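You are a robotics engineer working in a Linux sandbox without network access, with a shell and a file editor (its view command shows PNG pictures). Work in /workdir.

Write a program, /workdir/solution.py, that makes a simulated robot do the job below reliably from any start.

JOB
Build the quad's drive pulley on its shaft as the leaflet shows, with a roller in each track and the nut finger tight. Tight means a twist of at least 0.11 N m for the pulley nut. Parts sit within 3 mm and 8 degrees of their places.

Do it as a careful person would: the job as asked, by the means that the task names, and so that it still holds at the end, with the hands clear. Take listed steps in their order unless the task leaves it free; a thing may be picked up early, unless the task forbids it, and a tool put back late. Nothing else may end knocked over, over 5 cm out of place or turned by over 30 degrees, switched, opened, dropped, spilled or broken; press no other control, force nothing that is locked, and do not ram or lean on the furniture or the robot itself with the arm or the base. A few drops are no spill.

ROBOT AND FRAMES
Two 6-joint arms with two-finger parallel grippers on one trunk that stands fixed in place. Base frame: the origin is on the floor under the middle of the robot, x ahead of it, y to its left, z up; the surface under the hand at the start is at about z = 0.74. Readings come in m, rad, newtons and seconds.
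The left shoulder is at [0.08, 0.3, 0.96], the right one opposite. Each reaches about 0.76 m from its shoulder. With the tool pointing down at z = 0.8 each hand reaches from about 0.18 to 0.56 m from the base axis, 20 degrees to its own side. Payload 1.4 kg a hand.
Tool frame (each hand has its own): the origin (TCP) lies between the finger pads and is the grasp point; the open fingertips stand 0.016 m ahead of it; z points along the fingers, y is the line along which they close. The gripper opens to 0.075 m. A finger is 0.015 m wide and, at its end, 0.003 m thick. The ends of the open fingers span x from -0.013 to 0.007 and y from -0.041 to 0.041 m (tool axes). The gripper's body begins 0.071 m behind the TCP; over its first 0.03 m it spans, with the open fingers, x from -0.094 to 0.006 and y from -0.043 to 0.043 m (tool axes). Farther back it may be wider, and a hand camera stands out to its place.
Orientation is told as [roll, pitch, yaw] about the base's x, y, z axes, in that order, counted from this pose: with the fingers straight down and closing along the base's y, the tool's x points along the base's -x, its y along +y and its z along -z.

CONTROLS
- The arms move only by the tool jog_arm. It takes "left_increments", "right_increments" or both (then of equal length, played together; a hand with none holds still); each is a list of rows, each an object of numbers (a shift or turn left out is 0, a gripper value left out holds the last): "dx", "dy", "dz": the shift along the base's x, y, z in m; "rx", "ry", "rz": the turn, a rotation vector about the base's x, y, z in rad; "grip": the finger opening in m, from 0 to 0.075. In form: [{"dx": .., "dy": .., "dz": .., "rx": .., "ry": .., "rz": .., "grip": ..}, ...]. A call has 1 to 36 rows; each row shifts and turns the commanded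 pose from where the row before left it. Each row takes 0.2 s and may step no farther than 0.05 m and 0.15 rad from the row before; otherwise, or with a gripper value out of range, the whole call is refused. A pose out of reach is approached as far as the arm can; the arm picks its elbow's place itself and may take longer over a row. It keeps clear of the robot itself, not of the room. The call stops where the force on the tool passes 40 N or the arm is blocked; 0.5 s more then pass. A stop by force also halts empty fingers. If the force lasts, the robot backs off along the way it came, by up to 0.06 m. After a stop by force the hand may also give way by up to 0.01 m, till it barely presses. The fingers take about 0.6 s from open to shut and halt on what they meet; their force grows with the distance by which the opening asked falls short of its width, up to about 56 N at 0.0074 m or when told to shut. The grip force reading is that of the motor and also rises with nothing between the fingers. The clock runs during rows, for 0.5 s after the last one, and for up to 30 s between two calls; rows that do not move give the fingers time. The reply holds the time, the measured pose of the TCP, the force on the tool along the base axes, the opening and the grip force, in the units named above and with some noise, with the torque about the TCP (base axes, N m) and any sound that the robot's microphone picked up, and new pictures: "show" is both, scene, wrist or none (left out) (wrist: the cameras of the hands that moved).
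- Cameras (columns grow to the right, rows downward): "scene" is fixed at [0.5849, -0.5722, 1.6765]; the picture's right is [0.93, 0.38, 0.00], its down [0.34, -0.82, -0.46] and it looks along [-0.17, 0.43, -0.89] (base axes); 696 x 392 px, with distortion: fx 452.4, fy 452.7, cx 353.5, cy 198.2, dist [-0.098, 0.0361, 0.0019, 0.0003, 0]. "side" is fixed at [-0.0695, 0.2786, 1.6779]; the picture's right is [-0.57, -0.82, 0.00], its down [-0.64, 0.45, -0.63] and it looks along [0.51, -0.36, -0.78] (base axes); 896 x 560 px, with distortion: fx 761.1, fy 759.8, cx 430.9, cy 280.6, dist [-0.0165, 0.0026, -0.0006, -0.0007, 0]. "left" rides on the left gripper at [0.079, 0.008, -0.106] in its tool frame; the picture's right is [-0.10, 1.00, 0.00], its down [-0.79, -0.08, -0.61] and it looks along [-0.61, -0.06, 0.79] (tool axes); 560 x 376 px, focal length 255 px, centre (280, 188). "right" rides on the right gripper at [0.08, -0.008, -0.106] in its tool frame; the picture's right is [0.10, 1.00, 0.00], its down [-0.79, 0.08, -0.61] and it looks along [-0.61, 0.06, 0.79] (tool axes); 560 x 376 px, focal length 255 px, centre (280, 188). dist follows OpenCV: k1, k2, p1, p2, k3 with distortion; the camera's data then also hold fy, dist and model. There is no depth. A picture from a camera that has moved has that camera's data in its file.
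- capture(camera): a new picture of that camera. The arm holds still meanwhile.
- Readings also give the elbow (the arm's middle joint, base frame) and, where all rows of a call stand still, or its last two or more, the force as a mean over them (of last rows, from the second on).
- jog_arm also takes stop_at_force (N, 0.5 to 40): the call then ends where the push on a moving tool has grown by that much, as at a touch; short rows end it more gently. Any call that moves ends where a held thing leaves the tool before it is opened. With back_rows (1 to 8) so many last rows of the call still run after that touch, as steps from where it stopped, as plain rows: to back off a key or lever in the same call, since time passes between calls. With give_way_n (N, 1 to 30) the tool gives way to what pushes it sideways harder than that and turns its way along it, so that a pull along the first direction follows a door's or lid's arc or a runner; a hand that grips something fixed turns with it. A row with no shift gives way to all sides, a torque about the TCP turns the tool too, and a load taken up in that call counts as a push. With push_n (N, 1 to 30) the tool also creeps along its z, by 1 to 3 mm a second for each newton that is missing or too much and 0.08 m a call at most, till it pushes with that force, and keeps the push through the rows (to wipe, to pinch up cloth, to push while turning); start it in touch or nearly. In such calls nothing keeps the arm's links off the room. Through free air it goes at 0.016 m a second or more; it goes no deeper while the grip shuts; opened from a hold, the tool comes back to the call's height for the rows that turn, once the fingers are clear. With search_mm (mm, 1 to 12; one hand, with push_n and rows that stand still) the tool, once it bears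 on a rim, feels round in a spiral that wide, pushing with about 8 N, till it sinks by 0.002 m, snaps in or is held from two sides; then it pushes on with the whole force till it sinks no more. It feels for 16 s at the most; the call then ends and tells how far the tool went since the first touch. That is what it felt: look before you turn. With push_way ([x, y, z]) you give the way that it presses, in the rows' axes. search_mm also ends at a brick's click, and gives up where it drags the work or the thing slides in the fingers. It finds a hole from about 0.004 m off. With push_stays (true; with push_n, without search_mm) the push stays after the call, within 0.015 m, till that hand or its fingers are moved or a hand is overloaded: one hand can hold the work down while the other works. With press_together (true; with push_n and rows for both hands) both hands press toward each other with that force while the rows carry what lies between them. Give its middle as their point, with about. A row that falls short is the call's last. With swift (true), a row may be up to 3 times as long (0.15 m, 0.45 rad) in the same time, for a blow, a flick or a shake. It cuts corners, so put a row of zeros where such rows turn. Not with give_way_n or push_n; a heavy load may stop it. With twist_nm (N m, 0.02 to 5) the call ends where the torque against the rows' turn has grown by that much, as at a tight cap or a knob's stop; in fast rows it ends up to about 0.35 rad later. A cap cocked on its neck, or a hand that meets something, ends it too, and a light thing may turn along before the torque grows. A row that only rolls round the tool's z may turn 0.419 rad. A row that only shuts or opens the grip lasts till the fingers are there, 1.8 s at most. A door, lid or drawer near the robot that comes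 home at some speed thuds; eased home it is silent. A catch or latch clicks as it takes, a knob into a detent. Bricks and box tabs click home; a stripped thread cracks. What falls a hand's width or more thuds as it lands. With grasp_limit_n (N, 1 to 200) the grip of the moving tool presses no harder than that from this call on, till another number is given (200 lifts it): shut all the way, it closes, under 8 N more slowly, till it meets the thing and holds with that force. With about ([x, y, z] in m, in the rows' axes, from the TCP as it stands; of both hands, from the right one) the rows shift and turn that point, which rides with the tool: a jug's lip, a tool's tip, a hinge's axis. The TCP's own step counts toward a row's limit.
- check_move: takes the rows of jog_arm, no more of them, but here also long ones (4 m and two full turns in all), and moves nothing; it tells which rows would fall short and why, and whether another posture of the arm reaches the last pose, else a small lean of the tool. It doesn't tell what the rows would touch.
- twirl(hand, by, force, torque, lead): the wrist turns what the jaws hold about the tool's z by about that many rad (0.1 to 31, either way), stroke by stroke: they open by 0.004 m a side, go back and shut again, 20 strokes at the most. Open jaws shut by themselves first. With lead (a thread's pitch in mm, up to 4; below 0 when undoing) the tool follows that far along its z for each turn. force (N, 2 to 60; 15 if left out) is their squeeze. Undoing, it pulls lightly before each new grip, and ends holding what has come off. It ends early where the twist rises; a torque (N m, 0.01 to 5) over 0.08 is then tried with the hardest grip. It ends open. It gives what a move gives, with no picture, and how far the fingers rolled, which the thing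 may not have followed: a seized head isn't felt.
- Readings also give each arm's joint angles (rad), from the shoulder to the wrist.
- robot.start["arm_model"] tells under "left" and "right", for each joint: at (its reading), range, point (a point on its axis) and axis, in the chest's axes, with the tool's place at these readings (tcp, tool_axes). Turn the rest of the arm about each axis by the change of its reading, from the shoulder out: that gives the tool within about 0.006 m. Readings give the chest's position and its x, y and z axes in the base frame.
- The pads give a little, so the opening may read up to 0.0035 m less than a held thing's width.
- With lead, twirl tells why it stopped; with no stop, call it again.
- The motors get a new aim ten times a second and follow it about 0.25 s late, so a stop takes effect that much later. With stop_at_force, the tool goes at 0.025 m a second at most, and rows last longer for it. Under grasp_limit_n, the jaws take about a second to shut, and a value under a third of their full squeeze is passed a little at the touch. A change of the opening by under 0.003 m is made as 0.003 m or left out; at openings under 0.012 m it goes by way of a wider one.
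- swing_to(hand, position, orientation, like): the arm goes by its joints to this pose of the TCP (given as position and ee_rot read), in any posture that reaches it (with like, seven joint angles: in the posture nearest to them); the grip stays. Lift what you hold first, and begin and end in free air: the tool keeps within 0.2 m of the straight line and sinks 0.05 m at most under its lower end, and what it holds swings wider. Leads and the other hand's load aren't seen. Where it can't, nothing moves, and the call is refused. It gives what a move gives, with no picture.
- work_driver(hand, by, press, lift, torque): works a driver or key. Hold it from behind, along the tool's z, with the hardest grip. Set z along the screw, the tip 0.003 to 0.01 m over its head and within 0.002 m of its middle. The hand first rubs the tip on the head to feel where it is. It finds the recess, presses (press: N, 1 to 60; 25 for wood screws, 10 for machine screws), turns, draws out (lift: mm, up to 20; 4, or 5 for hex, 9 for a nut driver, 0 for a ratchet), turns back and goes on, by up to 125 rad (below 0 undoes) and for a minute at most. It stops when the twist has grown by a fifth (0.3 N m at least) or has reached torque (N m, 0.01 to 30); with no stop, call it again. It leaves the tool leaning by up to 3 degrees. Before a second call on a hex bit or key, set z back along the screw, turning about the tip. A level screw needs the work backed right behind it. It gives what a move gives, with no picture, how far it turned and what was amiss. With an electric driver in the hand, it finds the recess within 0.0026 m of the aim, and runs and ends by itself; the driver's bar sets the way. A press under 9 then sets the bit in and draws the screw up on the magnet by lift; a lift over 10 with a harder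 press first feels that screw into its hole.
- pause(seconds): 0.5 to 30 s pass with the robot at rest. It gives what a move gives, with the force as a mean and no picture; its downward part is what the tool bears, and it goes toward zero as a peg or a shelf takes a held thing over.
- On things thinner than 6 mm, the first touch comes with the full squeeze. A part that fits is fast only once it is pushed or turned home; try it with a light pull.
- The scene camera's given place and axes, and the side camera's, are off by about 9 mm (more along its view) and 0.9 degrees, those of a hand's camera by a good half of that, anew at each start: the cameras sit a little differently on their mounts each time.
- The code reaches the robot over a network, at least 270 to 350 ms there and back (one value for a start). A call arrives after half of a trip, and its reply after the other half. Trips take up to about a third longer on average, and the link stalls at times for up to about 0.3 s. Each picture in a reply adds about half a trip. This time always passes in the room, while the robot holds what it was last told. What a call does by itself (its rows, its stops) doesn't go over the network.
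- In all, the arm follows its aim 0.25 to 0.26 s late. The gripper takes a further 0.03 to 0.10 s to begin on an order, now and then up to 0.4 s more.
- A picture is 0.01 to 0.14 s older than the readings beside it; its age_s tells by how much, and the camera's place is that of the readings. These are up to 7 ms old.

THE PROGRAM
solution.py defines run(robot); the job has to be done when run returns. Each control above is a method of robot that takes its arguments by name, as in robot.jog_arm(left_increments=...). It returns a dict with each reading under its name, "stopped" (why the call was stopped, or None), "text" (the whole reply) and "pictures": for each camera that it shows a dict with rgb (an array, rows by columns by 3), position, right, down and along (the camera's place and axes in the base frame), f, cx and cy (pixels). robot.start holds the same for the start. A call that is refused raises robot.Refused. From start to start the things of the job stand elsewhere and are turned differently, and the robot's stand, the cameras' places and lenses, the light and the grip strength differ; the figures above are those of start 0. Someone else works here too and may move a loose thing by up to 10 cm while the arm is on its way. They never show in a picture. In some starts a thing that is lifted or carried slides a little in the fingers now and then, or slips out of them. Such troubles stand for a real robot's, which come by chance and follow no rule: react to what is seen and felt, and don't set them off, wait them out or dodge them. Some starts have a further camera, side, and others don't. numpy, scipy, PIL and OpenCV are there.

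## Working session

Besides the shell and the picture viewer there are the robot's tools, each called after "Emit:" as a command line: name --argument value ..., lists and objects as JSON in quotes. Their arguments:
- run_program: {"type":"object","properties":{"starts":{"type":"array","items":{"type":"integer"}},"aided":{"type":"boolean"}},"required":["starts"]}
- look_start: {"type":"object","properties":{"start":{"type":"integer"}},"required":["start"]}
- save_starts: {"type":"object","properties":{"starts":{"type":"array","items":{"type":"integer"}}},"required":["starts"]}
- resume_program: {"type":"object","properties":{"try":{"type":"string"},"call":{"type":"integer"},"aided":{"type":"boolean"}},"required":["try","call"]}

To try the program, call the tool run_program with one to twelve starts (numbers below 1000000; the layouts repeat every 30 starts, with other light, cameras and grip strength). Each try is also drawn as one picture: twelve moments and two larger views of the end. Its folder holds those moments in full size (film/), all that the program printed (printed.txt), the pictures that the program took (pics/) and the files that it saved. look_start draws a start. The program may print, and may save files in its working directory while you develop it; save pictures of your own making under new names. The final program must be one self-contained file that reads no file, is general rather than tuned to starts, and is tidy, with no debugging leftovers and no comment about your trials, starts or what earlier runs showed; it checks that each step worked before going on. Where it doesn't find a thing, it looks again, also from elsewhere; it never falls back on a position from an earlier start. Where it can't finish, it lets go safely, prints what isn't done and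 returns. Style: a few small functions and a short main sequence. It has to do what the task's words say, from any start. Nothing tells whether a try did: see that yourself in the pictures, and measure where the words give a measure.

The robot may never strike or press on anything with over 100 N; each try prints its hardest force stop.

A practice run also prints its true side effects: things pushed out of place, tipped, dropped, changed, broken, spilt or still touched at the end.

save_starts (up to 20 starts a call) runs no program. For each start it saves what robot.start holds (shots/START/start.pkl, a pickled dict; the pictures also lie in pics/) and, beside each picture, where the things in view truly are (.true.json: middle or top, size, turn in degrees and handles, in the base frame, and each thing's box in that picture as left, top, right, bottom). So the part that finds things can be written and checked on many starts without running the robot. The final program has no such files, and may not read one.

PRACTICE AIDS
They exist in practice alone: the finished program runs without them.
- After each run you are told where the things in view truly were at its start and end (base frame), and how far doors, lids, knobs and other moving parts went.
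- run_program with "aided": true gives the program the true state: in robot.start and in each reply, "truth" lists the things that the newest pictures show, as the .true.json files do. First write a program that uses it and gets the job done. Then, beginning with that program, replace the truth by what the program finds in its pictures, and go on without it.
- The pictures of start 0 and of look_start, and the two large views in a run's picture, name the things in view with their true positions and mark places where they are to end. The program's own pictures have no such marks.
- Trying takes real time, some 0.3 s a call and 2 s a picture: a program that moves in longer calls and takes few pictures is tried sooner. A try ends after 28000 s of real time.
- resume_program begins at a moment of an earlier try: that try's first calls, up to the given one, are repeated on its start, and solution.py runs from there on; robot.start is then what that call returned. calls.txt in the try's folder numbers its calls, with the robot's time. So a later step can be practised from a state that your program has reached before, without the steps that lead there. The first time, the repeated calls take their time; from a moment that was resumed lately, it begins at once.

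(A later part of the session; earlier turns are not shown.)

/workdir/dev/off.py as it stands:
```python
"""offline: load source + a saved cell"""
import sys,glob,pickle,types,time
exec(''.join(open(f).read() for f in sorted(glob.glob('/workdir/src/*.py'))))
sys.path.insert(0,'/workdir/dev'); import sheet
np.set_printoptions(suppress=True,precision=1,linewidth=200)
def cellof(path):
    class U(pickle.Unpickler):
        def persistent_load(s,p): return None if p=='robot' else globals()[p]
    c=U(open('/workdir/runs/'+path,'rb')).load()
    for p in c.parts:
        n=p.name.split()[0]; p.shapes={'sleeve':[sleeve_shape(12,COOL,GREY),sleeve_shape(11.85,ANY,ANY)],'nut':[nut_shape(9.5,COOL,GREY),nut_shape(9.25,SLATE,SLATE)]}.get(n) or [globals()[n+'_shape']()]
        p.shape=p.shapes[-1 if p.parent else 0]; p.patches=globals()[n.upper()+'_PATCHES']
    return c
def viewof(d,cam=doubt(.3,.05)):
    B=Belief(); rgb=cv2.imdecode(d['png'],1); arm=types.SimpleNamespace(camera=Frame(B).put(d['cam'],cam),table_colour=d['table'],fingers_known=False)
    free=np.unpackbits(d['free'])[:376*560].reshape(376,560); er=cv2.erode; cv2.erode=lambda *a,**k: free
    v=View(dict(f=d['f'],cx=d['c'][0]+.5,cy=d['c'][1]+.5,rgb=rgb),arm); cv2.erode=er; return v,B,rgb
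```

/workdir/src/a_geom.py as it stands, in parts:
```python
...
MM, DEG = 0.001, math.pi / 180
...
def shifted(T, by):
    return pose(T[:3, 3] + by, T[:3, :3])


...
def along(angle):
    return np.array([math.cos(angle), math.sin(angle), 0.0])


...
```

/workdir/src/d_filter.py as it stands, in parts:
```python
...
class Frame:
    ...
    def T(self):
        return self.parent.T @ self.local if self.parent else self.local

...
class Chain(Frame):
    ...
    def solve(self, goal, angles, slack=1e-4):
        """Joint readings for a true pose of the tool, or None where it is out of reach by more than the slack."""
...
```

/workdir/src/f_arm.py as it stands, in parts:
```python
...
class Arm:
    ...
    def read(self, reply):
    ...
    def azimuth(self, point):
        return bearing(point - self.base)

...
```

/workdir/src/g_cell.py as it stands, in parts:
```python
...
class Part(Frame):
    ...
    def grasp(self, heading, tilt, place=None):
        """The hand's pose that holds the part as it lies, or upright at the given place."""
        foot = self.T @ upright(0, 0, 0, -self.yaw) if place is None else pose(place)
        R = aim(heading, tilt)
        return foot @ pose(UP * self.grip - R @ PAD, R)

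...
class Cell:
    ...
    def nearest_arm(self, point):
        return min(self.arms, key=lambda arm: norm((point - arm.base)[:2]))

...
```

Emit:
run_program --starts '[31,39,44,45,50,33,34,36,41,42,46,47]' --aided true

```text
start 31: the program ran to its end; ended at 1344 s after 849 calls; force stops 0; side effects: none; picture: runs/041_start31/film.png
truly, at the start (base frame, m): finned sheave middle [0.487, 0.387, 0.755], turned 43.0 degrees; pulley sleeve middle [0.387, 0.062, 0.76], turned -26.0 degrees; sliding sheave middle [0.601, 0.017, 0.759], turned -89.0 degrees; roller weight middle [0.455, -0.131, 0.757], turned 0.0 degrees; roller weight middle [0.455, -0.175, 0.757], turned 0.0 degrees; roller weight middle [0.455, -0.219, 0.757], turned 0.0 degrees; roller weight middle [0.499, -0.131, 0.757], turned 0.0 degrees; roller weight middle [0.499, -0.175, 0.757], turned 0.0 degrees; roller weight middle [0.499, -0.219, 0.757], turned 0.0 degrees; ramp plate middle [0.605, -0.347, 0.752], turned -19.0 degrees; pulley washer middle [0.468, -0.297, 0.758], turned -90.0 degrees; pulley nut middle [0.469, -0.353, 0.761], turned -92.0 degrees
truly, at the end (base frame, m): finned sheave middle [0.498, 0.0, 0.777], turned 1.0 degrees; pulley sleeve middle [0.498, 0.0, 0.812], turned -35.0 degrees; sliding sheave middle [0.498, 0.0, 0.811], turned 38.0 degrees; roller weight middle [0.474, 0.01, 0.815], turned 158.0 degrees; roller weight middle [0.477, -0.016, 0.815], turned -141.0 degrees; roller weight middle [0.495, 0.026, 0.815], turned 98.0 degrees; roller weight middle [0.518, 0.016, 0.815], turned 38.0 degrees; roller weight middle [0.501, -0.026, 0.815], turned 97.0 degrees; roller weight middle [0.523, -0.01, 0.815], turned -22.0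 degrees; ramp plate middle [0.498, 0.0, 0.83], turned 38.0 degrees; pulley washer middle [0.499, 0.0, 0.845], turned -60.0 degrees; pulley nut middle [0.498, 0.0, 0.852], turned -30.0 degrees
The pulley is built and its nut is tight.

start 39: the program ran to its end; ended at 918 s after 629 calls; force stops 0; side effects: none; picture: runs/041_start39/film.png
truly, at the start (base frame, m): finned sheave middle [0.531, 0.203, 0.755], turned -110.0 degrees; pulley sleeve middle [0.473, 0.388, 0.76], turned 88.0 degrees; sliding sheave middle [0.638, 0.053, 0.759], turned 5.0 degrees; roller weight middle [0.455, -0.131, 0.757], turned 0.0 degrees; roller weight middle [0.455, -0.175, 0.757], turned 0.0 degrees; roller weight middle [0.455, -0.219, 0.757], turned 0.0 degrees; roller weight middle [0.499, -0.131, 0.757], turned 0.0 degrees; roller weight middle [0.499, -0.175, 0.757], turned 0.0 degrees; roller weight middle [0.499, -0.219, 0.757], turned 0.0 degrees; ramp plate middle [0.628, -0.134, 0.752], turned -102.0 degrees; pulley washer middle [0.468, -0.297, 0.758], turned -90.0 degrees; pulley nut middle [0.467, -0.337, 0.757], turned -88.0 degrees
truly, at the end (base frame, m): finned sheave middle [0.498, 0.0, 0.777], turned -127.0 degrees; pulley sleeve middle [0.498, -0.001, 0.812], turned 13.0 degrees; sliding sheave middle [0.498, -0.001, 0.811], turned 99.0 degrees; roller weight middle [0.495, 0.025, 0.815], turned 98.0 degrees; roller weight middle [0.474, 0.009, 0.815], turned 160.0 degrees; roller weight middle [0.477, -0.018, 0.815], turned 40.0 degrees; roller weight middle [0.518, 0.015, 0.815], turned 38.0 degrees; roller weight middle [0.522, -0.011, 0.815], turned -22.0 degrees; roller weight middle [0.502, -0.027, 0.815],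 turned -82.0 degrees; ramp plate middle [0.498, -0.001, 0.83], turned -141.0 degrees; pulley washer middle [0.498, 0.001, 0.845], turned -16.0 degrees; pulley nut middle [0.498, 0.0, 0.862], turned -115.0 degrees
Starting over, since the finned sheave has been moved.
Stopped, since a pose is out of reach. Not done: tightening the nut

start 44: the program ran to its end; ended at 1296 s after 820 calls; force stops 0; side effects: none; picture: runs/041_start44/film.png
truly, at the start (base frame, m): finned sheave middle [0.436, 0.087, 0.755], turned -109.0 degrees; pulley sleeve middle [0.682, -0.117, 0.76], turned 114.0 degrees; sliding sheave middle [0.566, 0.298, 0.759], turned -69.0 degrees; roller weight middle [0.505, -0.231, 0.757], turned 0.0 degrees; roller weight middle [0.505, -0.275, 0.757], turned 0.0 degrees; roller weight middle [0.505, -0.319, 0.757], turned 0.0 degrees; roller weight middle [0.549, -0.231, 0.757], turned 0.0 degrees; roller weight middle [0.549, -0.275, 0.757], turned 0.0 degrees; roller weight middle [0.549, -0.319, 0.757], turned 0.0 degrees; ramp plate middle [0.742, -0.309, 0.752], turned 151.0 degrees; pulley washer middle [0.518, -0.397, 0.758], turned -90.0 degrees; pulley nut middle [0.518, -0.453, 0.761], turned -90.0 degrees
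truly, at the end (base frame, m): finned sheave middle [0.548, -0.1, 0.777], turned -125.0 degrees; pulley sleeve middle [0.548, -0.1, 0.812], turned 143.0 degrees; sliding sheave middle [0.548, -0.1, 0.811], turned 141.0 degrees; roller weight middle [0.569, -0.117, 0.815], turned -39.0 degrees; roller weight middle [0.545, -0.127, 0.815], turned 81.0 degrees; roller weight middle [0.525, -0.11, 0.815], turned -159.0 degrees; roller weight middle [0.572, -0.091, 0.815], turned -160.0 degrees; roller weight middle [0.529, -0.084, 0.815], turned 141.0 degrees; roller weight middle [0.553, -0.075, 0.815], turned 81.0 degrees; ramp plate middle [0.548, -0.1, 0.83], turned 141.0 degrees; pulley washer middle [0.547, -0.1, 0.845], turned -44.0 degrees; pulley nut middle [0.548, -0.1, 0.852], turned -30.0 degrees
Starting over, since the sleeve has been moved.
Starting over, since the sleeve has been moved.
The pulley is built and its nut is tight.

start 45: the program ran to its end; ended at 1373 s after 863 calls; force stops 0; side effects: none; picture: runs/041_start45/film.png
truly, at the start (base frame, m): finned sheave middle [0.444, 0.232, 0.755], turned 92.0 degrees; pulley sleeve middle [0.48, 0.073, 0.76], turned -13.0 degrees; sliding sheave middle [0.431, -0.065, 0.759], turned 40.0 degrees; roller weight middle [0.505, -0.181, 0.757], turned 0.0 degrees; roller weight middle [0.505, -0.225, 0.757], turned 0.0 degrees; roller weight middle [0.505, -0.269, 0.757], turned 0.0 degrees; roller weight middle [0.549, -0.181, 0.757], turned 0.0 degrees; roller weight middle [0.549, -0.225, 0.757], turned 0.0 degrees; roller weight middle [0.549, -0.269, 0.757], turned 0.0 degrees; ramp plate middle [0.745, -0.216, 0.752], turned -33.0 degrees; pulley washer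 middle [0.518, -0.347, 0.758], turned -90.0 degrees; pulley nut middle [0.518, -0.403, 0.761], turned -90.0 degrees
truly, at the end (base frame, m): finned sheave middle [0.548, -0.05, 0.777], turned 72.0 degrees; pulley sleeve middle [0.548, -0.05, 0.812], turned -10.0 degrees; sliding sheave middle [0.548, -0.05, 0.811], turned -150.0 degrees; roller weight middle [0.526, -0.037, 0.815], turned -31.0 degrees; roller weight middle [0.526, -0.063, 0.815], turned -150.0 degrees; roller weight middle [0.548, -0.077, 0.815], turned 90.0 degrees; roller weight middle [0.57, -0.064, 0.815], turned -30.0 degrees; roller weight middle [0.572, -0.037, 0.815], turned 30.0 degrees; roller weight middle [0.549, -0.025, 0.815], turned 89.0 degrees; ramp plate middle [0.549, -0.05, 0.83], turned -31.0 degrees; pulley washer middle [0.548, -0.049, 0.845], turned -50.0 degrees; pulley nut middle [0.548, -0.05, 0.852], turned -30.0 degrees
The pulley is built and its nut is tight.

start 50: the program ran to its end; ended at 1425 s after 904 calls; force stops 0; side effects: none; picture: runs/041_start50/film.png
truly, at the start (base frame, m): finned sheave middle [0.374, 0.155, 0.755], turned -116.0 degrees; pulley sleeve middle [0.545, 0.179, 0.76], turned -122.0 degrees; sliding sheave middle [0.491, 0.406, 0.759], turned -146.0 degrees; roller weight middle [0.505, -0.081, 0.757], turned 0.0 degrees; roller weight middle [0.505, -0.125, 0.757], turned 0.0 degrees; roller weight middle [0.505, -0.169, 0.757], turned 0.0 degrees; roller weight middle [0.549, -0.081, 0.757], turned 0.0 degrees; roller weight middle [0.549, -0.125, 0.757], turned 0.0 degrees; roller weight middle [0.549, -0.169, 0.757], turned 0.0 degrees; ramp plate middle [0.397, -0.002, 0.752], turned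 -12.0 degrees; pulley washer middle [0.518, -0.247, 0.758], turned -90.0 degrees; pulley nut middle [0.519, -0.287, 0.757], turned -102.0 degrees
truly, at the end (base frame, m): finned sheave middle [0.549, 0.05, 0.777], turned -123.0 degrees; pulley sleeve middle [0.548, 0.05, 0.812], turned 150.0 degrees; sliding sheave middle [0.548, 0.051, 0.811], turned -88.0 degrees; roller weight middle [0.525, 0.063, 0.815], turned 152.0 degrees; roller weight middle [0.571, 0.065, 0.815], turned 32.0 degrees; roller weight middle [0.526, 0.037, 0.815], turned -147.0 degrees; roller weight middle [0.571, 0.039, 0.815], turned -28.0 degrees; roller weight middle [0.549, 0.024, 0.815], turned -87.0 degrees; roller weight middle [0.547, 0.076, 0.815], turned 92.0 degrees; ramp plate middle [0.548, 0.051, 0.83], turned 32.0 degrees; pulley washer middle [0.548, 0.05, 0.845], turned -97.0 degrees; pulley nut middle [0.548, 0.05, 0.852], turned -90.0 degrees
The pulley is built and its nut is tight.

start 33: the program ran to its end; ended at 1176 s after 723 calls; force stops 0; side effects: none; picture: runs/041_start33/film.png
truly, at the start (base frame, m): finned sheave middle [0.415, 0.244, 0.755], turned -78.0 degrees; pulley sleeve middle [0.528, 0.213, 0.76], turned -10.0 degrees; sliding sheave middle [0.629, 0.261, 0.759], turned 177.0 degrees; roller weight middle [0.455, -0.081, 0.757], turned 0.0 degrees; roller weight middle [0.455, -0.125, 0.757], turned 0.0 degrees; roller weight middle [0.455, -0.169, 0.757], turned 0.0 degrees; roller weight middle [0.499, -0.081, 0.757], turned 0.0 degrees; roller weight middle [0.499, -0.125, 0.757], turned 0.0 degrees; roller weight middle [0.499, -0.169, 0.757], turned 0.0 degrees; ramp plate middle [0.356, -0.016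, 0.752], turned 157.0 degrees; pulley washer middle [0.468, -0.247, 0.758], turned -90.0 degrees; pulley nut middle [0.474, -0.286, 0.757], turned -87.0 degrees
truly, at the end (base frame, m): finned sheave middle [0.498, 0.05, 0.777], turned -99.0 degrees; pulley sleeve middle [0.498, 0.05, 0.812], turned -14.0 degrees; sliding sheave middle [0.498, 0.049, 0.811], turned -10.0 degrees; roller weight middle [0.507, 0.025, 0.815], turned -70.0 degrees; roller weight middle [0.481, 0.03, 0.815], turned -131.0 degrees; roller weight middle [0.524, 0.045, 0.815], turned -11.0 degrees; roller weight middle [0.514, 0.069, 0.815], turned 50.0 degrees; roller weight middle [0.49, 0.074, 0.815], turned 110.0 degrees; ramp plate middle [0.498, 0.05, 0.83], turned 110.0 degrees; pulley washer middle [0.499, 0.05, 0.845], turned -8.0 degrees; pulley nut middle [0.498, 0.05, 0.852], turned -75.0 degrees
Starting over, since the sleeve has been moved.
The pulley is built and its nut is tight.

start 34: the program ran to its end; ended at 1202 s after 735 calls; force stops 0; side effects: none; picture: runs/041_start34/film.png
truly, at the start (base frame, m): finned sheave middle [0.341, 0.144, 0.755], turned 167.0 degrees; pulley sleeve middle [0.58, 0.346, 0.76], turned 115.0 degrees; sliding sheave middle [0.614, 0.235, 0.759], turned -114.0 degrees; roller weight middle [0.455, -0.031, 0.757], turned 0.0 degrees; roller weight middle [0.455, -0.075, 0.757], turned 0.0 degrees; roller weight middle [0.455, -0.119, 0.757], turned 0.0 degrees; roller weight middle [0.499, -0.031, 0.757], turned 0.0 degrees; roller weight middle [0.499, -0.075, 0.757], turned 0.0 degrees; roller weight middle [0.499, -0.119, 0.757], turned 0.0 degrees; ramp plate middle [0.642, -0.013, 0.752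], turned -32.0 degrees; pulley washer middle [0.468, -0.197, 0.758], turned -90.0 degrees; pulley nut middle [0.468, -0.253, 0.761], turned -90.0 degrees
truly, at the end (base frame, m): finned sheave middle [0.498, 0.1, 0.777], turned 165.0 degrees; pulley sleeve middle [0.498, 0.1, 0.812], turned 53.0 degrees; sliding sheave middle [0.498, 0.1, 0.811], turned -82.0 degrees; roller weight middle [0.518, 0.115, 0.815], turned 38.0 degrees; roller weight middle [0.477, 0.083, 0.815], turned -142.0 degrees; roller weight middle [0.522, 0.089, 0.815], turned -22.0 degrees; roller weight middle [0.501, 0.074, 0.815], turned -82.0 degrees; roller weight middle [0.494, 0.125, 0.815], turned 98.0 degrees; roller weight middle [0.474, 0.109, 0.815], turned 158.0 degrees; ramp plate middle [0.498, 0.1, 0.83], turned 38.0 degrees; pulley washer middle [0.498, 0.1, 0.845], turned -58.0 degrees; pulley nut middle [0.498, 0.1, 0.852], turned -15.0 degrees
The pulley is built and its nut is tight.

start 36: the program ran to its end; ended at 1270 s after 772 calls; force stops 0; side effects: none; picture: runs/041_start36/film.png
truly, at the start (base frame, m): finned sheave middle [0.399, 0.243, 0.755], turned 167.0 degrees; pulley sleeve middle [0.378, -0.044, 0.76], turned -9.0 degrees; sliding sheave middle [0.662, -0.177, 0.759], turned 86.0 degrees; roller weight middle [0.455, -0.231, 0.757], turned 0.0 degrees; roller weight middle [0.455, -0.275, 0.757], turned 0.0 degrees; roller weight middle [0.455, -0.319, 0.757], turned 0.0 degrees; roller weight middle [0.499, -0.231, 0.757], turned 0.0 degrees; roller weight middle [0.499, -0.275, 0.757], turned 0.0 degrees; roller weight middle [0.499, -0.319, 0.757], turned 0.0 degrees; ramp plate middle [0.346, -0.189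, 0.752], turned -160.0 degrees; pulley washer middle [0.468, -0.397, 0.758], turned -90.0 degrees; pulley nut middle [0.468, -0.452, 0.761], turned -83.0 degrees; pulley leaflet middle [0.681, 0.141, 0.873], turned -83.0 degrees
truly, at the end (base frame, m): finned sheave middle [0.498, -0.1, 0.777], turned 131.0 degrees; pulley sleeve middle [0.498, -0.101, 0.812], turned -54.0 degrees; sliding sheave middle [0.498, -0.101, 0.811], turned -151.0 degrees; roller weight middle [0.52, -0.114, 0.815], turned -31.0 degrees; roller weight middle [0.476, -0.113, 0.815], turned -151.0 degrees; roller weight middle [0.521, -0.088, 0.815], turned 29.0 degrees; roller weight middle [0.477, -0.087, 0.815], turned 149.0 degrees; roller weight middle [0.499, -0.075, 0.815], turned 89.0 degrees; roller weight middle [0.498, -0.127, 0.815], turned -91.0 degrees; ramp plate middle [0.498, -0.1, 0.83], turned -151.0 degrees; pulley washer middle [0.499, -0.1, 0.845], turned -32.0 degrees; pulley nut middle [0.498, -0.1, 0.852], turned -29.0 degrees
Starting over, since the nut has tipped in the fingers.
Starting over, since the nut has been moved.
The pulley is built and its nut is tight.

start 41: the program ran to its end; ended at 1246 s after 729 calls; force stops 0; side effects: none; picture: runs/041_start41/film.png
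truly, at the start (base frame, m): finned sheave middle [0.393, 0.219, 0.755], turned 93.0 degrees; pulley sleeve middle [0.49, 0.296, 0.76], turned -160.0 degrees; sliding sheave middle [0.327, 0.037, 0.759], turned -145.0 degrees; roller weight middle [0.455, -0.081, 0.757], turned 0.0 degrees; roller weight middle [0.455, -0.125, 0.757], turned 0.0 degrees; roller weight middle [0.455, -0.169, 0.757], turned 0.0 degrees; roller weight middle [0.499, -0.081, 0.757], turned 0.0 degrees; roller weight middle [0.499, -0.125, 0.757], turned 0.0 degrees; roller weight middle [0.499, -0.169, 0.757], turned 0.0 degrees; ramp plate middle [0.674, -0.087, 0.752], turned -18.0 degrees; pulley washer middle [0.468, -0.247, 0.758], turned -90.0 degrees; pulley nut middle [0.468, -0.303, 0.761], turned -90.0 degrees
truly, at the end (base frame, m): finned sheave middle [0.498, 0.05, 0.777], turned 79.0 degrees; pulley sleeve middle [0.498, 0.05, 0.812], turned 118.0 degrees; sliding sheave middle [0.498, 0.05, 0.811], turned 27.0 degrees; roller weight middle [0.476, 0.064, 0.815], turned -34.0 degrees; roller weight middle [0.475, 0.039, 0.815], turned 28.0 degrees; roller weight middle [0.496, 0.025, 0.815], turned -93.0 degrees; roller weight middle [0.499, 0.077, 0.815], turned 88.0 degrees; roller weight middle [0.522, 0.063, 0.815], turned 27.0 degrees; roller weight middle [0.52, 0.037, 0.815], turned -32.0 degrees; ramp plate middle [0.498, 0.05, 0.83], turned 27.0 degrees; pulley washer middle [0.498, 0.051, 0.845], turned -52.0 degrees; pulley nut middle [0.498, 0.05, 0.852], turned -12.0 degrees
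The pulley is built and its nut is tight.

start 42: the program ran to its end; ended at 1167 s after 734 calls; force stops 0; side effects: none; picture: runs/041_start42/film.png
truly, at the start (base frame, m): finned sheave middle [0.456, 0.229, 0.755], turned -45.0 degrees; pulley sleeve middle [0.413, 0.383, 0.76], turned 54.0 degrees; sliding sheave middle [0.31, 0.041, 0.759], turned -91.0 degrees; roller weight middle [0.455, -0.081, 0.757], turned 0.0 degrees; roller weight middle [0.455, -0.125, 0.757], turned 0.0 degrees; roller weight middle [0.455, -0.169, 0.757], turned 0.0 degrees; roller weight middle [0.499, -0.081, 0.757], turned 0.0 degrees; roller weight middle [0.499, -0.125, 0.757], turned 0.0 degrees; roller weight middle [0.499, -0.169, 0.757], turned 0.0 degrees; ramp plate middle [0.658, 0.162, 0.752], turned 150.0 degrees; pulley washer middle [0.468, -0.247, 0.758], turned -90.0 degrees; pulley nut middle [0.47, -0.287, 0.757], turned -96.0 degrees
truly, at the end (base frame, m): finned sheave middle [0.498, 0.05, 0.777], turned -64.0 degrees; pulley sleeve middle [0.498, 0.05, 0.812], turned -23.0 degrees; sliding sheave middle [0.498, 0.05, 0.811], turned 43.0 degrees; roller weight middle [0.473, 0.057, 0.815], turned 163.0 degrees; roller weight middle [0.518, 0.068, 0.815], turned -137.0 degrees; roller weight middle [0.48, 0.032, 0.815], turned -137.0 degrees; roller weight middle [0.493, 0.075, 0.815], turned 103.0 degrees; roller weight middle [0.523, 0.042, 0.815], turned -17.0 degrees; roller weight middle [0.505, 0.024, 0.815], turned -77.0 degrees; ramp plate middle [0.498, 0.05, 0.83], turned 163.0 degrees; pulley washer middle [0.499, 0.05, 0.845], turned -22.0 degrees; pulley nut middle [0.498, 0.05, 0.852], turned -75.0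 degrees
The pulley is built and its nut is tight.

start 46: the program ran to its end; ended at 915 s after 645 calls; force stops 0; side effects: none; picture: runs/041_start46/film.png
truly, at the start (base frame, m): finned sheave middle [0.37, 0.206, 0.755], turned 146.0 degrees; pulley sleeve middle [0.609, 0.33, 0.76], turned -104.0 degrees; sliding sheave middle [0.56, 0.175, 0.759], turned 175.0 degrees; roller weight middle [0.455, -0.131, 0.757], turned 0.0 degrees; roller weight middle [0.455, -0.175, 0.757], turned 0.0 degrees; roller weight middle [0.455, -0.219, 0.757], turned 0.0 degrees; roller weight middle [0.499, -0.131, 0.757], turned 0.0 degrees; roller weight middle [0.499, -0.175, 0.757], turned 0.0 degrees; roller weight middle [0.499, -0.219, 0.757], turned 0.0 degrees; ramp plate middle [0.703, -0.051, 0.752], turned -63.0 degrees; pulley washer middle [0.468, -0.297, 0.758], turned -90.0 degrees; pulley nut middle [0.468, -0.353, 0.761], turned -90.0 degrees
truly, at the end (base frame, m): finned sheave middle [0.498, 0.0, 0.777], turned 133.0 degrees; pulley sleeve middle [0.498, 0.0, 0.812], turned -112.0 degrees; sliding sheave middle [0.498, 0.0, 0.811], turned 30.0 degrees; roller weight middle [0.498, -0.025, 0.815], turned -90.0 degrees; roller weight middle [0.476, -0.012, 0.815], turned -149.0 degrees; roller weight middle [0.521, 0.014, 0.815], turned -150.0 degrees; roller weight middle [0.521, -0.013, 0.815], turned -30.0 degrees; roller weight middle [0.476, 0.013, 0.815], turned -29.0 degrees; roller weight middle [0.498, 0.027, 0.815], turned 90.0 degrees; ramp plate middle [0.498, 0.0, 0.83], turned -90.0 degrees; pulley washer middle [0.498, 0.0, 0.845], turned -30.0 degrees; pulley nut middle [0.498, 0.0, 0.862], turned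 -175.0 degrees
Starting over, since the roller has slipped out.
Stopped, since a pose is out of reach. Not done: tightening the nut

start 47: the program ran to its end; ended at 1279 s after 792 calls; force stops 0; side effects: none; picture: runs/041_start47/film.png
truly, at the start (base frame, m): finned sheave middle [0.327, 0.176, 0.755], turned 145.0 degrees; pulley sleeve middle [0.544, 0.145, 0.76], turned 18.0 degrees; sliding sheave middle [0.522, 0.36, 0.759], turned -175.0 degrees; roller weight middle [0.455, -0.131, 0.757], turned 0.0 degrees; roller weight middle [0.455, -0.175, 0.757], turned 0.0 degrees; roller weight middle [0.455, -0.219, 0.757], turned 0.0 degrees; roller weight middle [0.499, -0.131, 0.757], turned 0.0 degrees; roller weight middle [0.499, -0.175, 0.757], turned 0.0 degrees; roller weight middle [0.499, -0.219, 0.757], turned 0.0 degrees; ramp plate middle [0.343, -0.04, 0.752], turned 121.0 degrees; pulley washer middle [0.468, -0.297, 0.758], turned -90.0 degrees; pulley nut middle [0.468, -0.353, 0.761], turned -90.0 degrees
truly, at the end (base frame, m): finned sheave middle [0.498, 0.0, 0.777], turned 156.0 degrees; pulley sleeve middle [0.498, 0.0, 0.812], turned 49.0 degrees; sliding sheave middle [0.498, 0.0, 0.811], turned 17.0 degrees; roller weight middle [0.517, -0.018, 0.815], turned -43.0 degrees; roller weight middle [0.524, 0.008, 0.815], turned -163.0 degrees; roller weight middle [0.493, -0.025, 0.815], turned -104.0 degrees; roller weight middle [0.474, -0.008, 0.815], turned -164.0 degrees; roller weight middle [0.479, 0.019, 0.815], turned -43.0 degrees; roller weight middle [0.504, 0.025, 0.815], turned 77.0 degrees; ramp plate middle [0.498, 0.0, 0.83], turned 137.0 degrees; pulley washer middle [0.498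, 0.0, 0.845], turned -60.0 degrees; pulley nut middle [0.498, 0.0, 0.852], turned -30.0 degrees
The pulley is built and its nut is tight.
```

```bash
cd /workdir; dev/sm '041_start*'; for s in 39 46; do grep -B14 -A3 'TROUBLE a pose' runs/041_start$s/log.txt | sed -E 's/ (fin|sle|sli|ram|was) -?[0-9.]+ \|//g' | cut -c1-190; done
```

```text
start31 fin sle sli rol rol rol rol rol rol ram wasw2 nutw1 end
start33 fin sle sliw1 rol rol rol rol rol rol2 ramw1 wasw1 nutw1 end 
     [sle] MOVED pulley sleeve [532.0 284.0 760.0] tilt 0 from [528.0 213.0 760.0] 
     [sle] TROUBLE the sleeve has been moved build/take
start34 fin sle sli rol rol rol rol rol rol2 ram wasw1 nutw1 end
start36 fin sle sli rol rol rol rol rol rol ram was nut2w4 end 
     [nut] TROUBLE the nut has tipped in the fingers take/watch 
     [nut] TROUBLE the nut has been moved build/take
start39 fin sle sliw1 rol rol2 rol rol rol rol ram was nutw1 end 
     [fin] MOVED finned sheave [600.0 169.0 755.0] tilt 0 from [531.0 203.0 755.0] 
     [fin] TROUBLE the finned sheave has been moved build/take 
     [nut] TROUBLE a pose is out of reach tighten/stroke
start41 fin sle sli rol rol2 rol rol rol rol ram was nut2w4 end
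start42 fin sle sli rol rol rol rol rol rol ram was nutw1 end
start44 fin slew5 sliw4 rol rol2 rol rol2 rol rol3 ramw1 wasw1 nutw1 end 
     [sle] MOVED pulley sleeve [671.0 -40.0 760.0] tilt 0 from [682.0 -117.0 760.0] 
     [sle] TROUBLE the sleeve has been moved build/take 
     [sle] TROUBLE the sleeve has been moved build/take
start45 fin sle sli rol rol rol rol rol rol ramw1 wasw1 nutw1 end
start46 fin sle sli rol rol2 rol rol rol rol ram wasw1 nutw1 end 
     [rol] TROUBLE the roller has slipped out bring/travel 
     [rol] MOVED roller weight [398.0 -286.0 749.0] tilt 90 from [455.0 -219.0 757.0] 
     [nut] TROUBLE a pose is out of reach tighten/stroke
start47 fin sle sli rol2 rol2 rol rol3 rol rol ramw2 wasw1 nutw1 end
start50 fin slew1 sli rol2 rol2 rol rol rol2 rol ram was nutw1 end
  v142 c612 build/tighten: was 0.42 [0.2 0.0 103.5] l0.1 err[-3.6 -4.2 0.5] t0
613 887s r build/tighten d[0.6 -1.0 -23.5] lag[0.0 -0.5 8.9 0.4 -0.5 -0.2] Fz0 Tz0.04 g33.0/0 
614 888s r tighten/stroke d[1.7 -2.1 2.3]rz26 lag[1.1 -0.9 -3.3 -0.2 -0.1 -0.0] Fz-0 Tz-0.09 g33.0/0 
  v143 c615 tighten/stroke: was 0.39 [0.2 0.0 103.5] l0.2 err[-3.6 -4.2 0.5] t0
616 891s r stroke/settle d[-1.6 0.8 -7.6] lag[1.2 0.1 1.0 0.1 -0.2 -0.0] Fz2 Tz-0.02 g33.0/0 
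617 892s r stroke/settle d[-1.2 -0.0 -1.0] lag[-0.2 0.2 -1.4 -0.0 0.2 0.1] Fz-1 Tz-0.02 g33.0/0 
618 894s r tighten/stroke d[0.0 0.0 0.0] lag[-0.7 0.2 -1.4 0.1 0.5 0.1] Fz0 Tz-0.05 g17.9/59 
619 900s r tighten/stroke d[-0.4 9.2 -2.6]rz-86 lag[-0.7 0.2 -0.1 0.1 0.5 0.7] Fz-0 Tz0.03 g17.9/59 
620 901s r tighten/stroke d[0.0 0.0 0.0] lag[-0.5 0.0 -1.7 0.1 0.4 0.5] Fz1 Tz0.03 g33.0/0 
621 905s r tighten/stroke d[4.8 -11.5 4.1]rz120 lag[0.4 -1.0 1.7 0.2 -0.5 -0.5] Fz-1 Tz-0.05 g33.0/0 
  v144 c622 tighten/stroke: was 0.37 [0.2 0.1 103.4] l0.2 err[-3.5 -4.1 0.4] t0
623 908s r stroke/settle d[0.0 0.6 -2.8] lag[-0.1 -0.6 1.7 -0.2 -0.1 -0.2] Fz0 Tz-0.08 g33.0/0 
624 909s r stroke/settle d[0.1 0.6 -1.7] lag[-0.2 0.2 -0.2 -0.1 -0.0 0.1] Fz1 Tz-0.02 g33.0/0 
625 910s r tighten/stroke d[0.0 0.0 0.0] lag[0.2 -0.0 -0.5 0.1 -0.0 0.0] Fz1 Tz-0.03 g17.9/59 
TROUBLE a pose is out of reach tighten/stroke
626 912s r  d[0.0 0.0 0.0] lag[-1.0 -0.0 -1.8 -0.0 0.3 0.1] Fz1 Tz0.00 g33.0/0 
627 913s r park/travel d[-0.1 -0.1 26.9] lag[0.2 -0.9 -3.8 -0.2 0.2 -0.0] Fz-2 Tz-0.02 g33.0/0 
628 916s r park/travel d[-221.2 -320.8 101.1]rz-94 lag[3.0 1.6 -0.4 0.2 0.2 0.9] Fz-1 Tz-0.01 g33.0/0 
628 882s r tighten/travel d[-0.1 -0.1 24.1] lag[-0.8 -0.8 -7.8 -0.4 0.6 0.0] Fz-2 Tz0.02 g32.9/0 
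629 884s r tighten/travel d[-0.4 -2.1 6.5]rz34 lag[1.1 1.8 3.1 0.6 0.3 -0.3] Fz0 Tz-0.07 g32.9/0 
  v145 c630 build/tighten: was 0.45 [0.0 -0.0 103.4] l0.1 err[13.0 -18.1 0.3] t0
631 887s r build/tighten d[-0.3 -1.9 -27.4] lag[0.2 1.3 10.2 0.8 -0.8 0.0] Fz2 Tz0.00 g32.9/0 
632 888s r tighten/stroke d[1.3 -1.8 2.3]rz26 lag[-0.2 -1.9 -4.4 -0.2 -0.3 -0.2] Fz0 Tz-0.09 g32.9/0 
  v146 c633 tighten/stroke: was 0.37 [0.0 -0.1 103.4] l0.2 err[13.0 -18.1 0.3] t0
634 891s r stroke/settle d[0.8 -0.3 -7.4] lag[-0.8 0.1 -0.9 -0.1 0.3 0.2] Fz-0 Tz-0.02 g32.9/0 
635 892s r tighten/stroke d[0.0 0.0 0.0] lag[-0.3 0.1 -0.6 -0.3 0.1 0.4] Fz-0 Tz-0.01 g17.8/56 
636 898s r tighten/stroke d[-3.3 8.0 -0.4]rz-87 lag[-0.5 1.2 -0.2 0.5 0.0 0.8] Fz0 Tz0.09 g17.8/55 
637 900s r tighten/stroke d[0.0 0.0 0.0] lag[-0.5 0.7 0.1 0.7 0.0 0.4] Fz-1 Tz0.04 g32.9/0 
638 904s r tighten/stroke d[7.0 -10.3 2.9]rz120 lag[-0.2 -0.7 0.3 0.5 -0.7 -0.6] Fz-1 Tz-0.07 g32.9/0 
  v147 c639 tighten/stroke: was 0.38 [0.1 -0.1 103.4] l0.2 err[13.1 -18.1 0.3] t0
640 906s r stroke/settle d[0.1 1.4 -2.7] lag[0.4 -0.4 0.0 -0.3 -0.1 -0.3] Fz-1 Tz-0.05 g32.9/0 
641 908s r tighten/stroke d[0.0 0.0 0.0] lag[0.0 -0.0 -0.1 -0.1 0.2 -0.0] Fz-0 Tz-0.01 g17.8/56 
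TROUBLE a pose is out of reach tighten/stroke
642 909s r  d[0.0 0.0 0.0] lag[0.0 0.1 0.0 -0.1 0.2 0.1] Fz-1 Tz-0.01 g32.9/0 
643 910s r park/travel d[-0.1 -0.1 25.6] lag[-0.8 -0.5 -6.0 -0.2 0.4 -0.0] Fz-1 Tz-0.04 g32.9/0 
644 914s r park/travel d[-228.1 -313.7 106.3]rz-91 lag[2.6 1.5 2.8 -0.1 0.5 0.5] Fz1 Tz0.08 g32.9/0 
```

```bash
cd /workdir && grep -B7 -A12 'TROUBLE the roller has slipped' runs/041_start46/log.txt | sed -E 's/ (fin|sle|sli|ram|was) -?[0-9.]+ \|//g; s/lag\[[^]]*\] //' | cut -c1-190; grep -n 'inspect: .*rol' runs/041_start46/log.txt | sed -E 's/ (fin|sle|sli|ram|was) -?[0-9.]+ \|//g' | cut -c1-200; cat > tmp/p.py <<'E'
exec(open('/workdir/dev/off.py').read())
import os
d='041_start39'; c=cellof(d+'/'+sorted([os.path.basename(p) for p in glob.glob('runs/'+d+'/cell_*')],key=lambda p:int(p[5:-4]))[-1]); nut=c.nut; arm=c.nearest_arm(c.shaft.place); az=arm.azimuth(nut.place)
def margin(T):
    az=arm.azimuth(T[:3,3])
    for m in np.arange(-.03,.1,.002):
        if arm.chain.solve(shifted(T,m*along(az)),arm.home) is None: return round(m*1000)
print(arm.side)
for t in (25,30,35,40):
    print(t,[(a,margin(nut.grasp(az+a*DEG,t*DEG))) for a in (-70,-60,-30,0,30,60,72)])
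    for a in (-70,-60,-30,0,30,60,72):
        q=arm.chain.solve(nut.grasp(az+a*DEG,t*DEG),arm.home)
        if t==25: print(a,None if q is None else q/DEG)
E
python tmp/p.py
```

```text
  v91 c391 build/take: sha 0.20[511.4 -18.1] | rol 0.59 [462.3 -191.6 747.3] l0.1 y1.4 err[7.3 -16.6 -0.7] t90 y0.0
392 552s r take/travel d[0.5 -0.7 -12.3] Fz2 Tz0.08 g29.7/0 
  v92 c393 build/take: sha 0.17[511.4 -18.1] | rol 0.64 [462.3 -191.6 747.3] l0.1 y1.3 err[7.3 -16.7 -0.7] t90 y0.0
394 554s r take/settle d[1.1 -0.6 -1.7] Fz1 Tz0.00 g29.7/0 
395 557s r build/take d[0.0 0.0 0.0] Fz0 Tz0.03 g13.3/10 
396 558s r take/settle d[-0.0 -0.0 25.1] Fz-4 Tz0.08 g13.3/10 roll[-52.1 -173.5 27.1] 0.5 
  v93 c397 take/watch: sha 0.19[511.4 -18.1] | rol 0.54 [-51.9 -173.8 26.7] l0.6 y1.4 err[6.5 -16.9 -0.4] t89 y-5.0
TROUBLE the roller has slipped out bring/travel
399 563s r build/free_hands d[0.0 0.0 0.0] Fz0 Tz0.00 g11.9/0 roll[-48.1 -172.1 141.2] 0.5 
400 564s r build/free_hands d[-0.1 -0.0 30.0] Fz-2 Tz0.00 g11.9/0 
401 566s r inspect/travel d[-29.2 -17.7 -32.4]rz14 Fz-1 Tz-0.09 g11.9/0 
402 567s r inspect/travel d[0.6 0.5 -25.7] Fz1 Tz-0.02 g11.9/0 
MOVED roller weight [398.0 -286.0 749.0] tilt 90 from [455.0 -219.0 757.0]
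  v94 c403 build/inspect: sha 0.24[511.3 -18.1] | sli 0.27 y-118.0 err[13.0 -18.0 0.2] t0 y-26.0 | rol 0.62 [464.2 -148.1 746.7] l0.0 y177.6 err[9.2 -17.1 -1.3] t90 y0.0
PLAN roller [464.2 -148.1 746.7] right [25.0 -2.4 32.0]
404 570s r take/travel d[-0.1 -0.0 18.8] Fz-3 Tz-0.02 g11.9/0 
405 571s r take/travel d[29.3 59.5 5.0]rz-18 Fz-1 Tz0.09 g11.9/0 
406 573s r take/travel d[0.7 -0.6 -89.3] Fz2 Tz0.01 g30.1/0 
  v95 c407 build/take: sha 0.28[511.3 -18.1] | sli 0.29 y-118.1 err[13.0 -18.1 0.2] t0 y-26.0 | rol 0.80 [464.4 -148.1 746.3] l0.0 y-2.1 err[9.4 -17.1 -1.7] t90 y0.0
408 575s r take/travel d[-0.7 -1.5 -28.5] Fz3 Tz-0.07 g30.1/0 
186:  v41 c177 build/inspect: sha 0.27[511.7 -18.7] | sli 0.36 y57.5 err[14.3 -18.6 0.4] t0 y150.0 | rol 0.77 [506.6 -239.2 746.7] l0.0 y178.1 err[7.6 -20.2 -1.3] t90 y0.0
226:  v51 c215 build/inspect: sha 0.25[512.0 -18.3] | sli 0.27 y60.1 err[14.6 -17.9 0.2] t0 y152.0 | rol 0.71 [507.8 -193.7 747.0] l0.0 y2.0 err[8.8 -18.7 -1.0] t90 y0.0
281:  v63 c268 build/inspect: sha 0.25[510.8 -19.5] | sli 0.29 y58.4 err[13.0 -19.3 0.2] t0 y151.0 | rol 0.78 [459.3 -237.6 746.7] l0.0 y-0.1 err[4.3 -18.6 -1.3] t90 y0.0
334:  v75 c318 build/inspect: sha 0.25[511.2 -18.6] | sli 0.25 y117.9 err[13.3 -19.2 0.2] t0 y-150.0 | rol 0.58 [507.8 -150.2 746.9] l0.0 y-1.6 err[8.8 -19.2 -1.1] t90 y0.0
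389:  v87 c370 build/inspect: sha 0.25[511.1 -18.5] | sli 0.26 y179.3 err[13.5 -18.9 0.2] t0 y-88.0 | rol 0.74 [462.3 -191.8 745.8] l0.0 y2.9 err[7.3 -16.8 -2.2] t90 y0.0
425:  v94 c403 build/inspect: sha 0.24[511.3 -18.1] | sli 0.27 y-118.0 err[13.0 -18.0 0.2] t0 y-26.0 | rol 0.62 [464.2 -148.1 746.7] l0.0 y177.6 err[9.2 -17.1 -1.3] t90 y0.0
473:  v104 c452 build/inspect: sha 0.33[511.2 -18.1] | sli 0.34 y-122.4 err[12.9 -17.7 0.2] t0 y-30.0 | rol 0.67 [399.2 -299.0 742.4] l0.0 y23.4 err[1.2 -13.0 2.4] t90 y-152.0
right
25 [(-70, 6), (-60, 18), (-30, 44), (0, 54), (30, 44), (60, 18), (72, 4)]
-70 [ 37.8  63.6  30.4  77.  112.5  73.9]
-60 [ 37.6  57.5  42.5  66.8 110.8  62.9]
-30 [ 36.2  48.5  59.7  48.7 101.5  31.4]
0 [34.3 46.  64.6 42.9 88.6  2. ]
30 [ 32.3  48.5  59.7  48.7  75.7 -27.5]
60 [ 31.   57.5  42.5  66.8  66.4 -59. ]
72 [ 30.7  65.6  26.6  79.8  64.4 -72.2]
30 [(-70, 14), (-60, 28), (-30, 64), (0, 78), (30, 64), (60, 28), (72, 10)]
35 [(-70, 20), (-60, 40), (-30, 84), (0, None), (30, 84), (60, 40), (72, 16)]
40 [(-70, 26), (-60, 50), (-30, None), (0, None), (30, None), (60, 50), (72, 20)]
```

```bash
cd /workdir && F='s/ (fin|sle|sli|ram|was) -?[0-9.]+ \|//g; s/lag\[[^]]*\] //; s/sha [^|]*\| //'; sed -n '/SAVED nut/,$p' runs/041_start36/log.txt | grep -v 'travel d' | sed -E "$F" | head -42 | cut -c1-150; echo; sed -n '/SAVED sleeve/,/SAVED slid/p' runs/041_start44/log.txt | grep ' v\|TROU\|PLAN\|MOVED' | sed -E "$F" | cut -c1-150
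```

```text
SAVED nut 544
  v129 c547 build/inspect: nut 0.32 [465.6 -466.7 752.6] l27.8 y6.3 err[-4.5 -13.8 -3.9] t0 y-83.0
PLAN nut [465.6 -466.7 752.6] right [25.0 6.3 58.9]
  v130 c551 build/take: nut 0.15 [464.7 -466.1 755.2] l25.7 y5.9 err[-5.3 -13.2 -1.3] t0 y-83.0
  v131 c553 build/take: nut(NO) 0.02 [464.7 -466.1 755.2] l25.7 y5.9 err[-5.3 -13.2 -1.3] t0 y-83.0
  v132 c555 build/take: nut(NO) 0.05 [464.7 -466.1 755.2] l25.7 y5.9 err[-5.3 -13.2 -1.3] t0 y-83.0
556 802s r take/settle d[0.8 0.3 -2.5] Fz1 Tz0.03 g34.7/0 
557 803s r take/settle d[-2.1 1.0 0.0] Fz0 Tz0.01 g34.7/0 
558 804s r take/settle d[-1.9 1.8 -0.7] Fz-1 Tz0.03 g34.5/0 
559 805s r take/settle d[0.8 -0.6 1.8] Fz-2 Tz0.01 g34.7/0 
560 807s r build/take d[0.0 0.0 0.0] Fz0 Tz0.01 g18.4/58 
561 808s r take/settle d[-0.0 0.0 25.3] Fz-3 Tz0.01 g18.4/58 nut[-32.7 -352.7 38.6] 25.5 
  v133 c562 take/watch: nut(NO) -0.00 [-32.7 -352.8 38.5] l25.5 y5.8 err[-5.7 -13.1 -4.1] t14 y-87.0
  v134 c562 take/watch: nut 0.28 [-37.6 -352.2 42.2] l14.3 y1.7 err[-8.9 -12.2 0.1] t14 y-87.0
TROUBLE the nut has tipped in the fingers take/watch
564 812s r free_hands/settle d[0.2 0.8 -23.3] Fz1 Tz0.02 g18.9/15 nut[-35.2 -352.6 21.5] 14.6 
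565 814s r build/free_hands d[0.0 0.0 0.0] Fz2 Tz0.00 g30.8/0 nut[-35.2 -352.9 21.6] 14.6 
566 815s r build/free_hands d[-0.0 0.0 30.3] Fz-4 Tz0.01 g30.8/0 
  v135 c570 build/inspect: nut 0.31 [468.6 -468.3 749.5] l33.2 y52.0 err[-1.8 -15.0 -7.3] t0 y-95.0
PLAN nut [468.6 -468.3 749.5] right [20.0 -68.0 58.9]
  v136 c574 build/take: nut(NO) 0.00 [468.6 -468.3 749.5] l33.2 y-68.0 err[-1.8 -15.0 -7.3] t0 y-95.0
TROUBLE the nut has been moved build/take
575 830s r build/free_hands d[0.0 0.0 0.0] Fz0 Tz0.03 g46.7/0 
576 831s r build/free_hands d[-0.1 0.0 30.3] Fz-1 Tz0.01 g46.7/0 
  v137 c580 build/inspect: nut 0.35 [457.3 -464.6 759.1] l0.0 y51.6 err[-10.7 -12.6 3.1] t0 y-95.0
PLAN nut [457.3 -464.6 759.1] right [30.0 -8.4 58.9]
  v138 c584 build/take: nut 0.29 [457.6 -464.1 757.4] l0.1 y-8.1 err[-10.4 -12.1 1.4] t0 y-95.0
  v139 c586 build/take: nut 0.21 [457.9 -464.4 756.9] l0.1 y-7.7 err[-10.1 -12.4 0.9] t0 y-95.0
  v140 c588 build/take: nut 0.22 [458.2 -464.3 756.7] l0.1 y-7.7 err[-9.8 -12.3 0.7] t0 y-95.0
589 850s r take/settle d[0.3 0.1 -2.2] Fz0 Tz-0.03 g34.7/0 
590 851s r take/settle d[1.4 -0.2 0.3] Fz1 Tz0.00 g34.7/0 
591 853s r build/take d[0.0 0.0 0.0] Fz0 Tz-0.01 g17.9/58 
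592 854s r take/settle d[-0.0 0.0 25.2] Fz-2 Tz0.00 g17.9/58 nut[-39.3 -350.7 37.4] 0.5 
  v141 c593 take/watch: nut 0.42 [-39.3 -351.1 37.5] l0.7 y-7.9 err[-9.2 -11.3 1.5] t1 y-98.0
  v142 c596 line_up/watch: nut 0.30 [2.3 1.1 152.2] l0.7 y58.5 err[-1.8 -13.1 0.1] t0 y-32.0
597 863s r bring/line_up d[-2.0 -1.0 -6.0] Fz1 Tz0.00 g17.9/58 nut[0.6 0.0 147.7] 0.1 
  v143 c598 line_up/watch: nut 0.33 [0.5 0.4 147.7] l0.1 y58.9 err[-2.5 -12.8 0.7] t0 y-31.0
599 866s r bring/line_up d[-0.4 -0.4 -9.5] Fz2 Tz-0.02 g17.9/58 nut[-1.8 -1.0 137.1] 0.2 
  v144 c600 line_up/watch: nut 0.33 [-2.1 -0.6 137.2] l0.2 y58.9 err[-2.0 -12.8 0.1] t0 y-31.0
601 869s r lower/line_up d[2.1 0.6 -6.0] Fz1 Tz0.01 g17.9/59 nut[-1.0 0.3 133.2] 0.1 
  v145 c602 line_up/watch: nut 0.33 [-0.9 -0.0 133.3] l0.1 y58.9 err[-1.9 -12.2 0.3] t0 y-31.0
603 871s r lower/line_up d[1.0 -0.1 -7.1] Fz1 Tz-0.05 g17.9/58 nut[-0.1 -0.7 125.6] 0.2 

  v21 c75 build/inspect: sle 0.32 [675.5 -123.8 740.0] l0.0 err[-6.5 -6.8 -0.0] t0
PLAN sleeve [675.5 -123.8 740.0] right [40.0 31.0 29.5]
MOVED pulley sleeve [671.0 -40.0 760.0] tilt 0 from [682.0 -117.0 760.0]
  v22 c78 build/take: sle(NO) 0.02 [675.5 -123.8 740.0] l0.0 err[4.5 -83.8 -0.0] t0
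TROUBLE the sleeve has been moved build/take
  v23 c83 build/inspect: sle 0.14 [604.2 -77.3 740.0] l0.0 err[-66.8 -37.3 -0.0] t0
PLAN sleeve [604.2 -77.3 740.0] right [35.0 22.2 29.5]
  v24 c86 build/take: sle(NO) -0.02 [604.2 -79.0 740.0] l0.0 err[-66.8 -39.0 -0.0] t0
TROUBLE the sleeve has been moved build/take
  v25 c95 build/inspect: sle 0.32 [667.4 -44.6 740.0] l0.0 err[-3.6 -4.6 -0.0] t0
PLAN sleeve [667.4 -44.6 740.0] left [55.0 -29.6 -45.5]
  v26 c99 build/take: sle 0.15 [667.1 -46.8 740.6] l0.1 err[-3.9 -6.8 0.6] t0
  v27 c101 build/take: sle(NO) -0.01 [667.1 -46.8 740.6] l0.1 err[-3.9 -6.8 0.6] t0
  v28 c103 build/take: sle(NO) 0.01 [666.8 -47.3 740.6] l0.1 err[-4.2 -7.3 0.6] t0
  v29 c110 take/watch: sle 0.47 [121.9 60.0 28.6] l0.5 err[-3.3 -6.5 2.6] t1
  v30 c113 line_up/watch: sle 0.44 [0.1 -3.6 153.2] l0.6 err[-4.2 -4.8 5.1] t0
  v31 c115 line_up/watch: sle 0.48 [-3.7 2.5 142.9] l0.9 err[-3.9 -3.1 4.8] t1
  v32 c117 line_up/watch: sle 0.47 [0.4 1.0 144.9] l0.3 err[-4.0 -2.4 3.9] t1
  v33 c119 line_up/watch: sle 0.53 [0.7 0.5 131.7] l0.2 err[-4.7 -1.9 4.7] t1
  v34 c152 let_go/behold: sle 0.42 [-0.3 -0.1 51.5] l0.0 err[-5.8 -6.5 -0.6] t0
```

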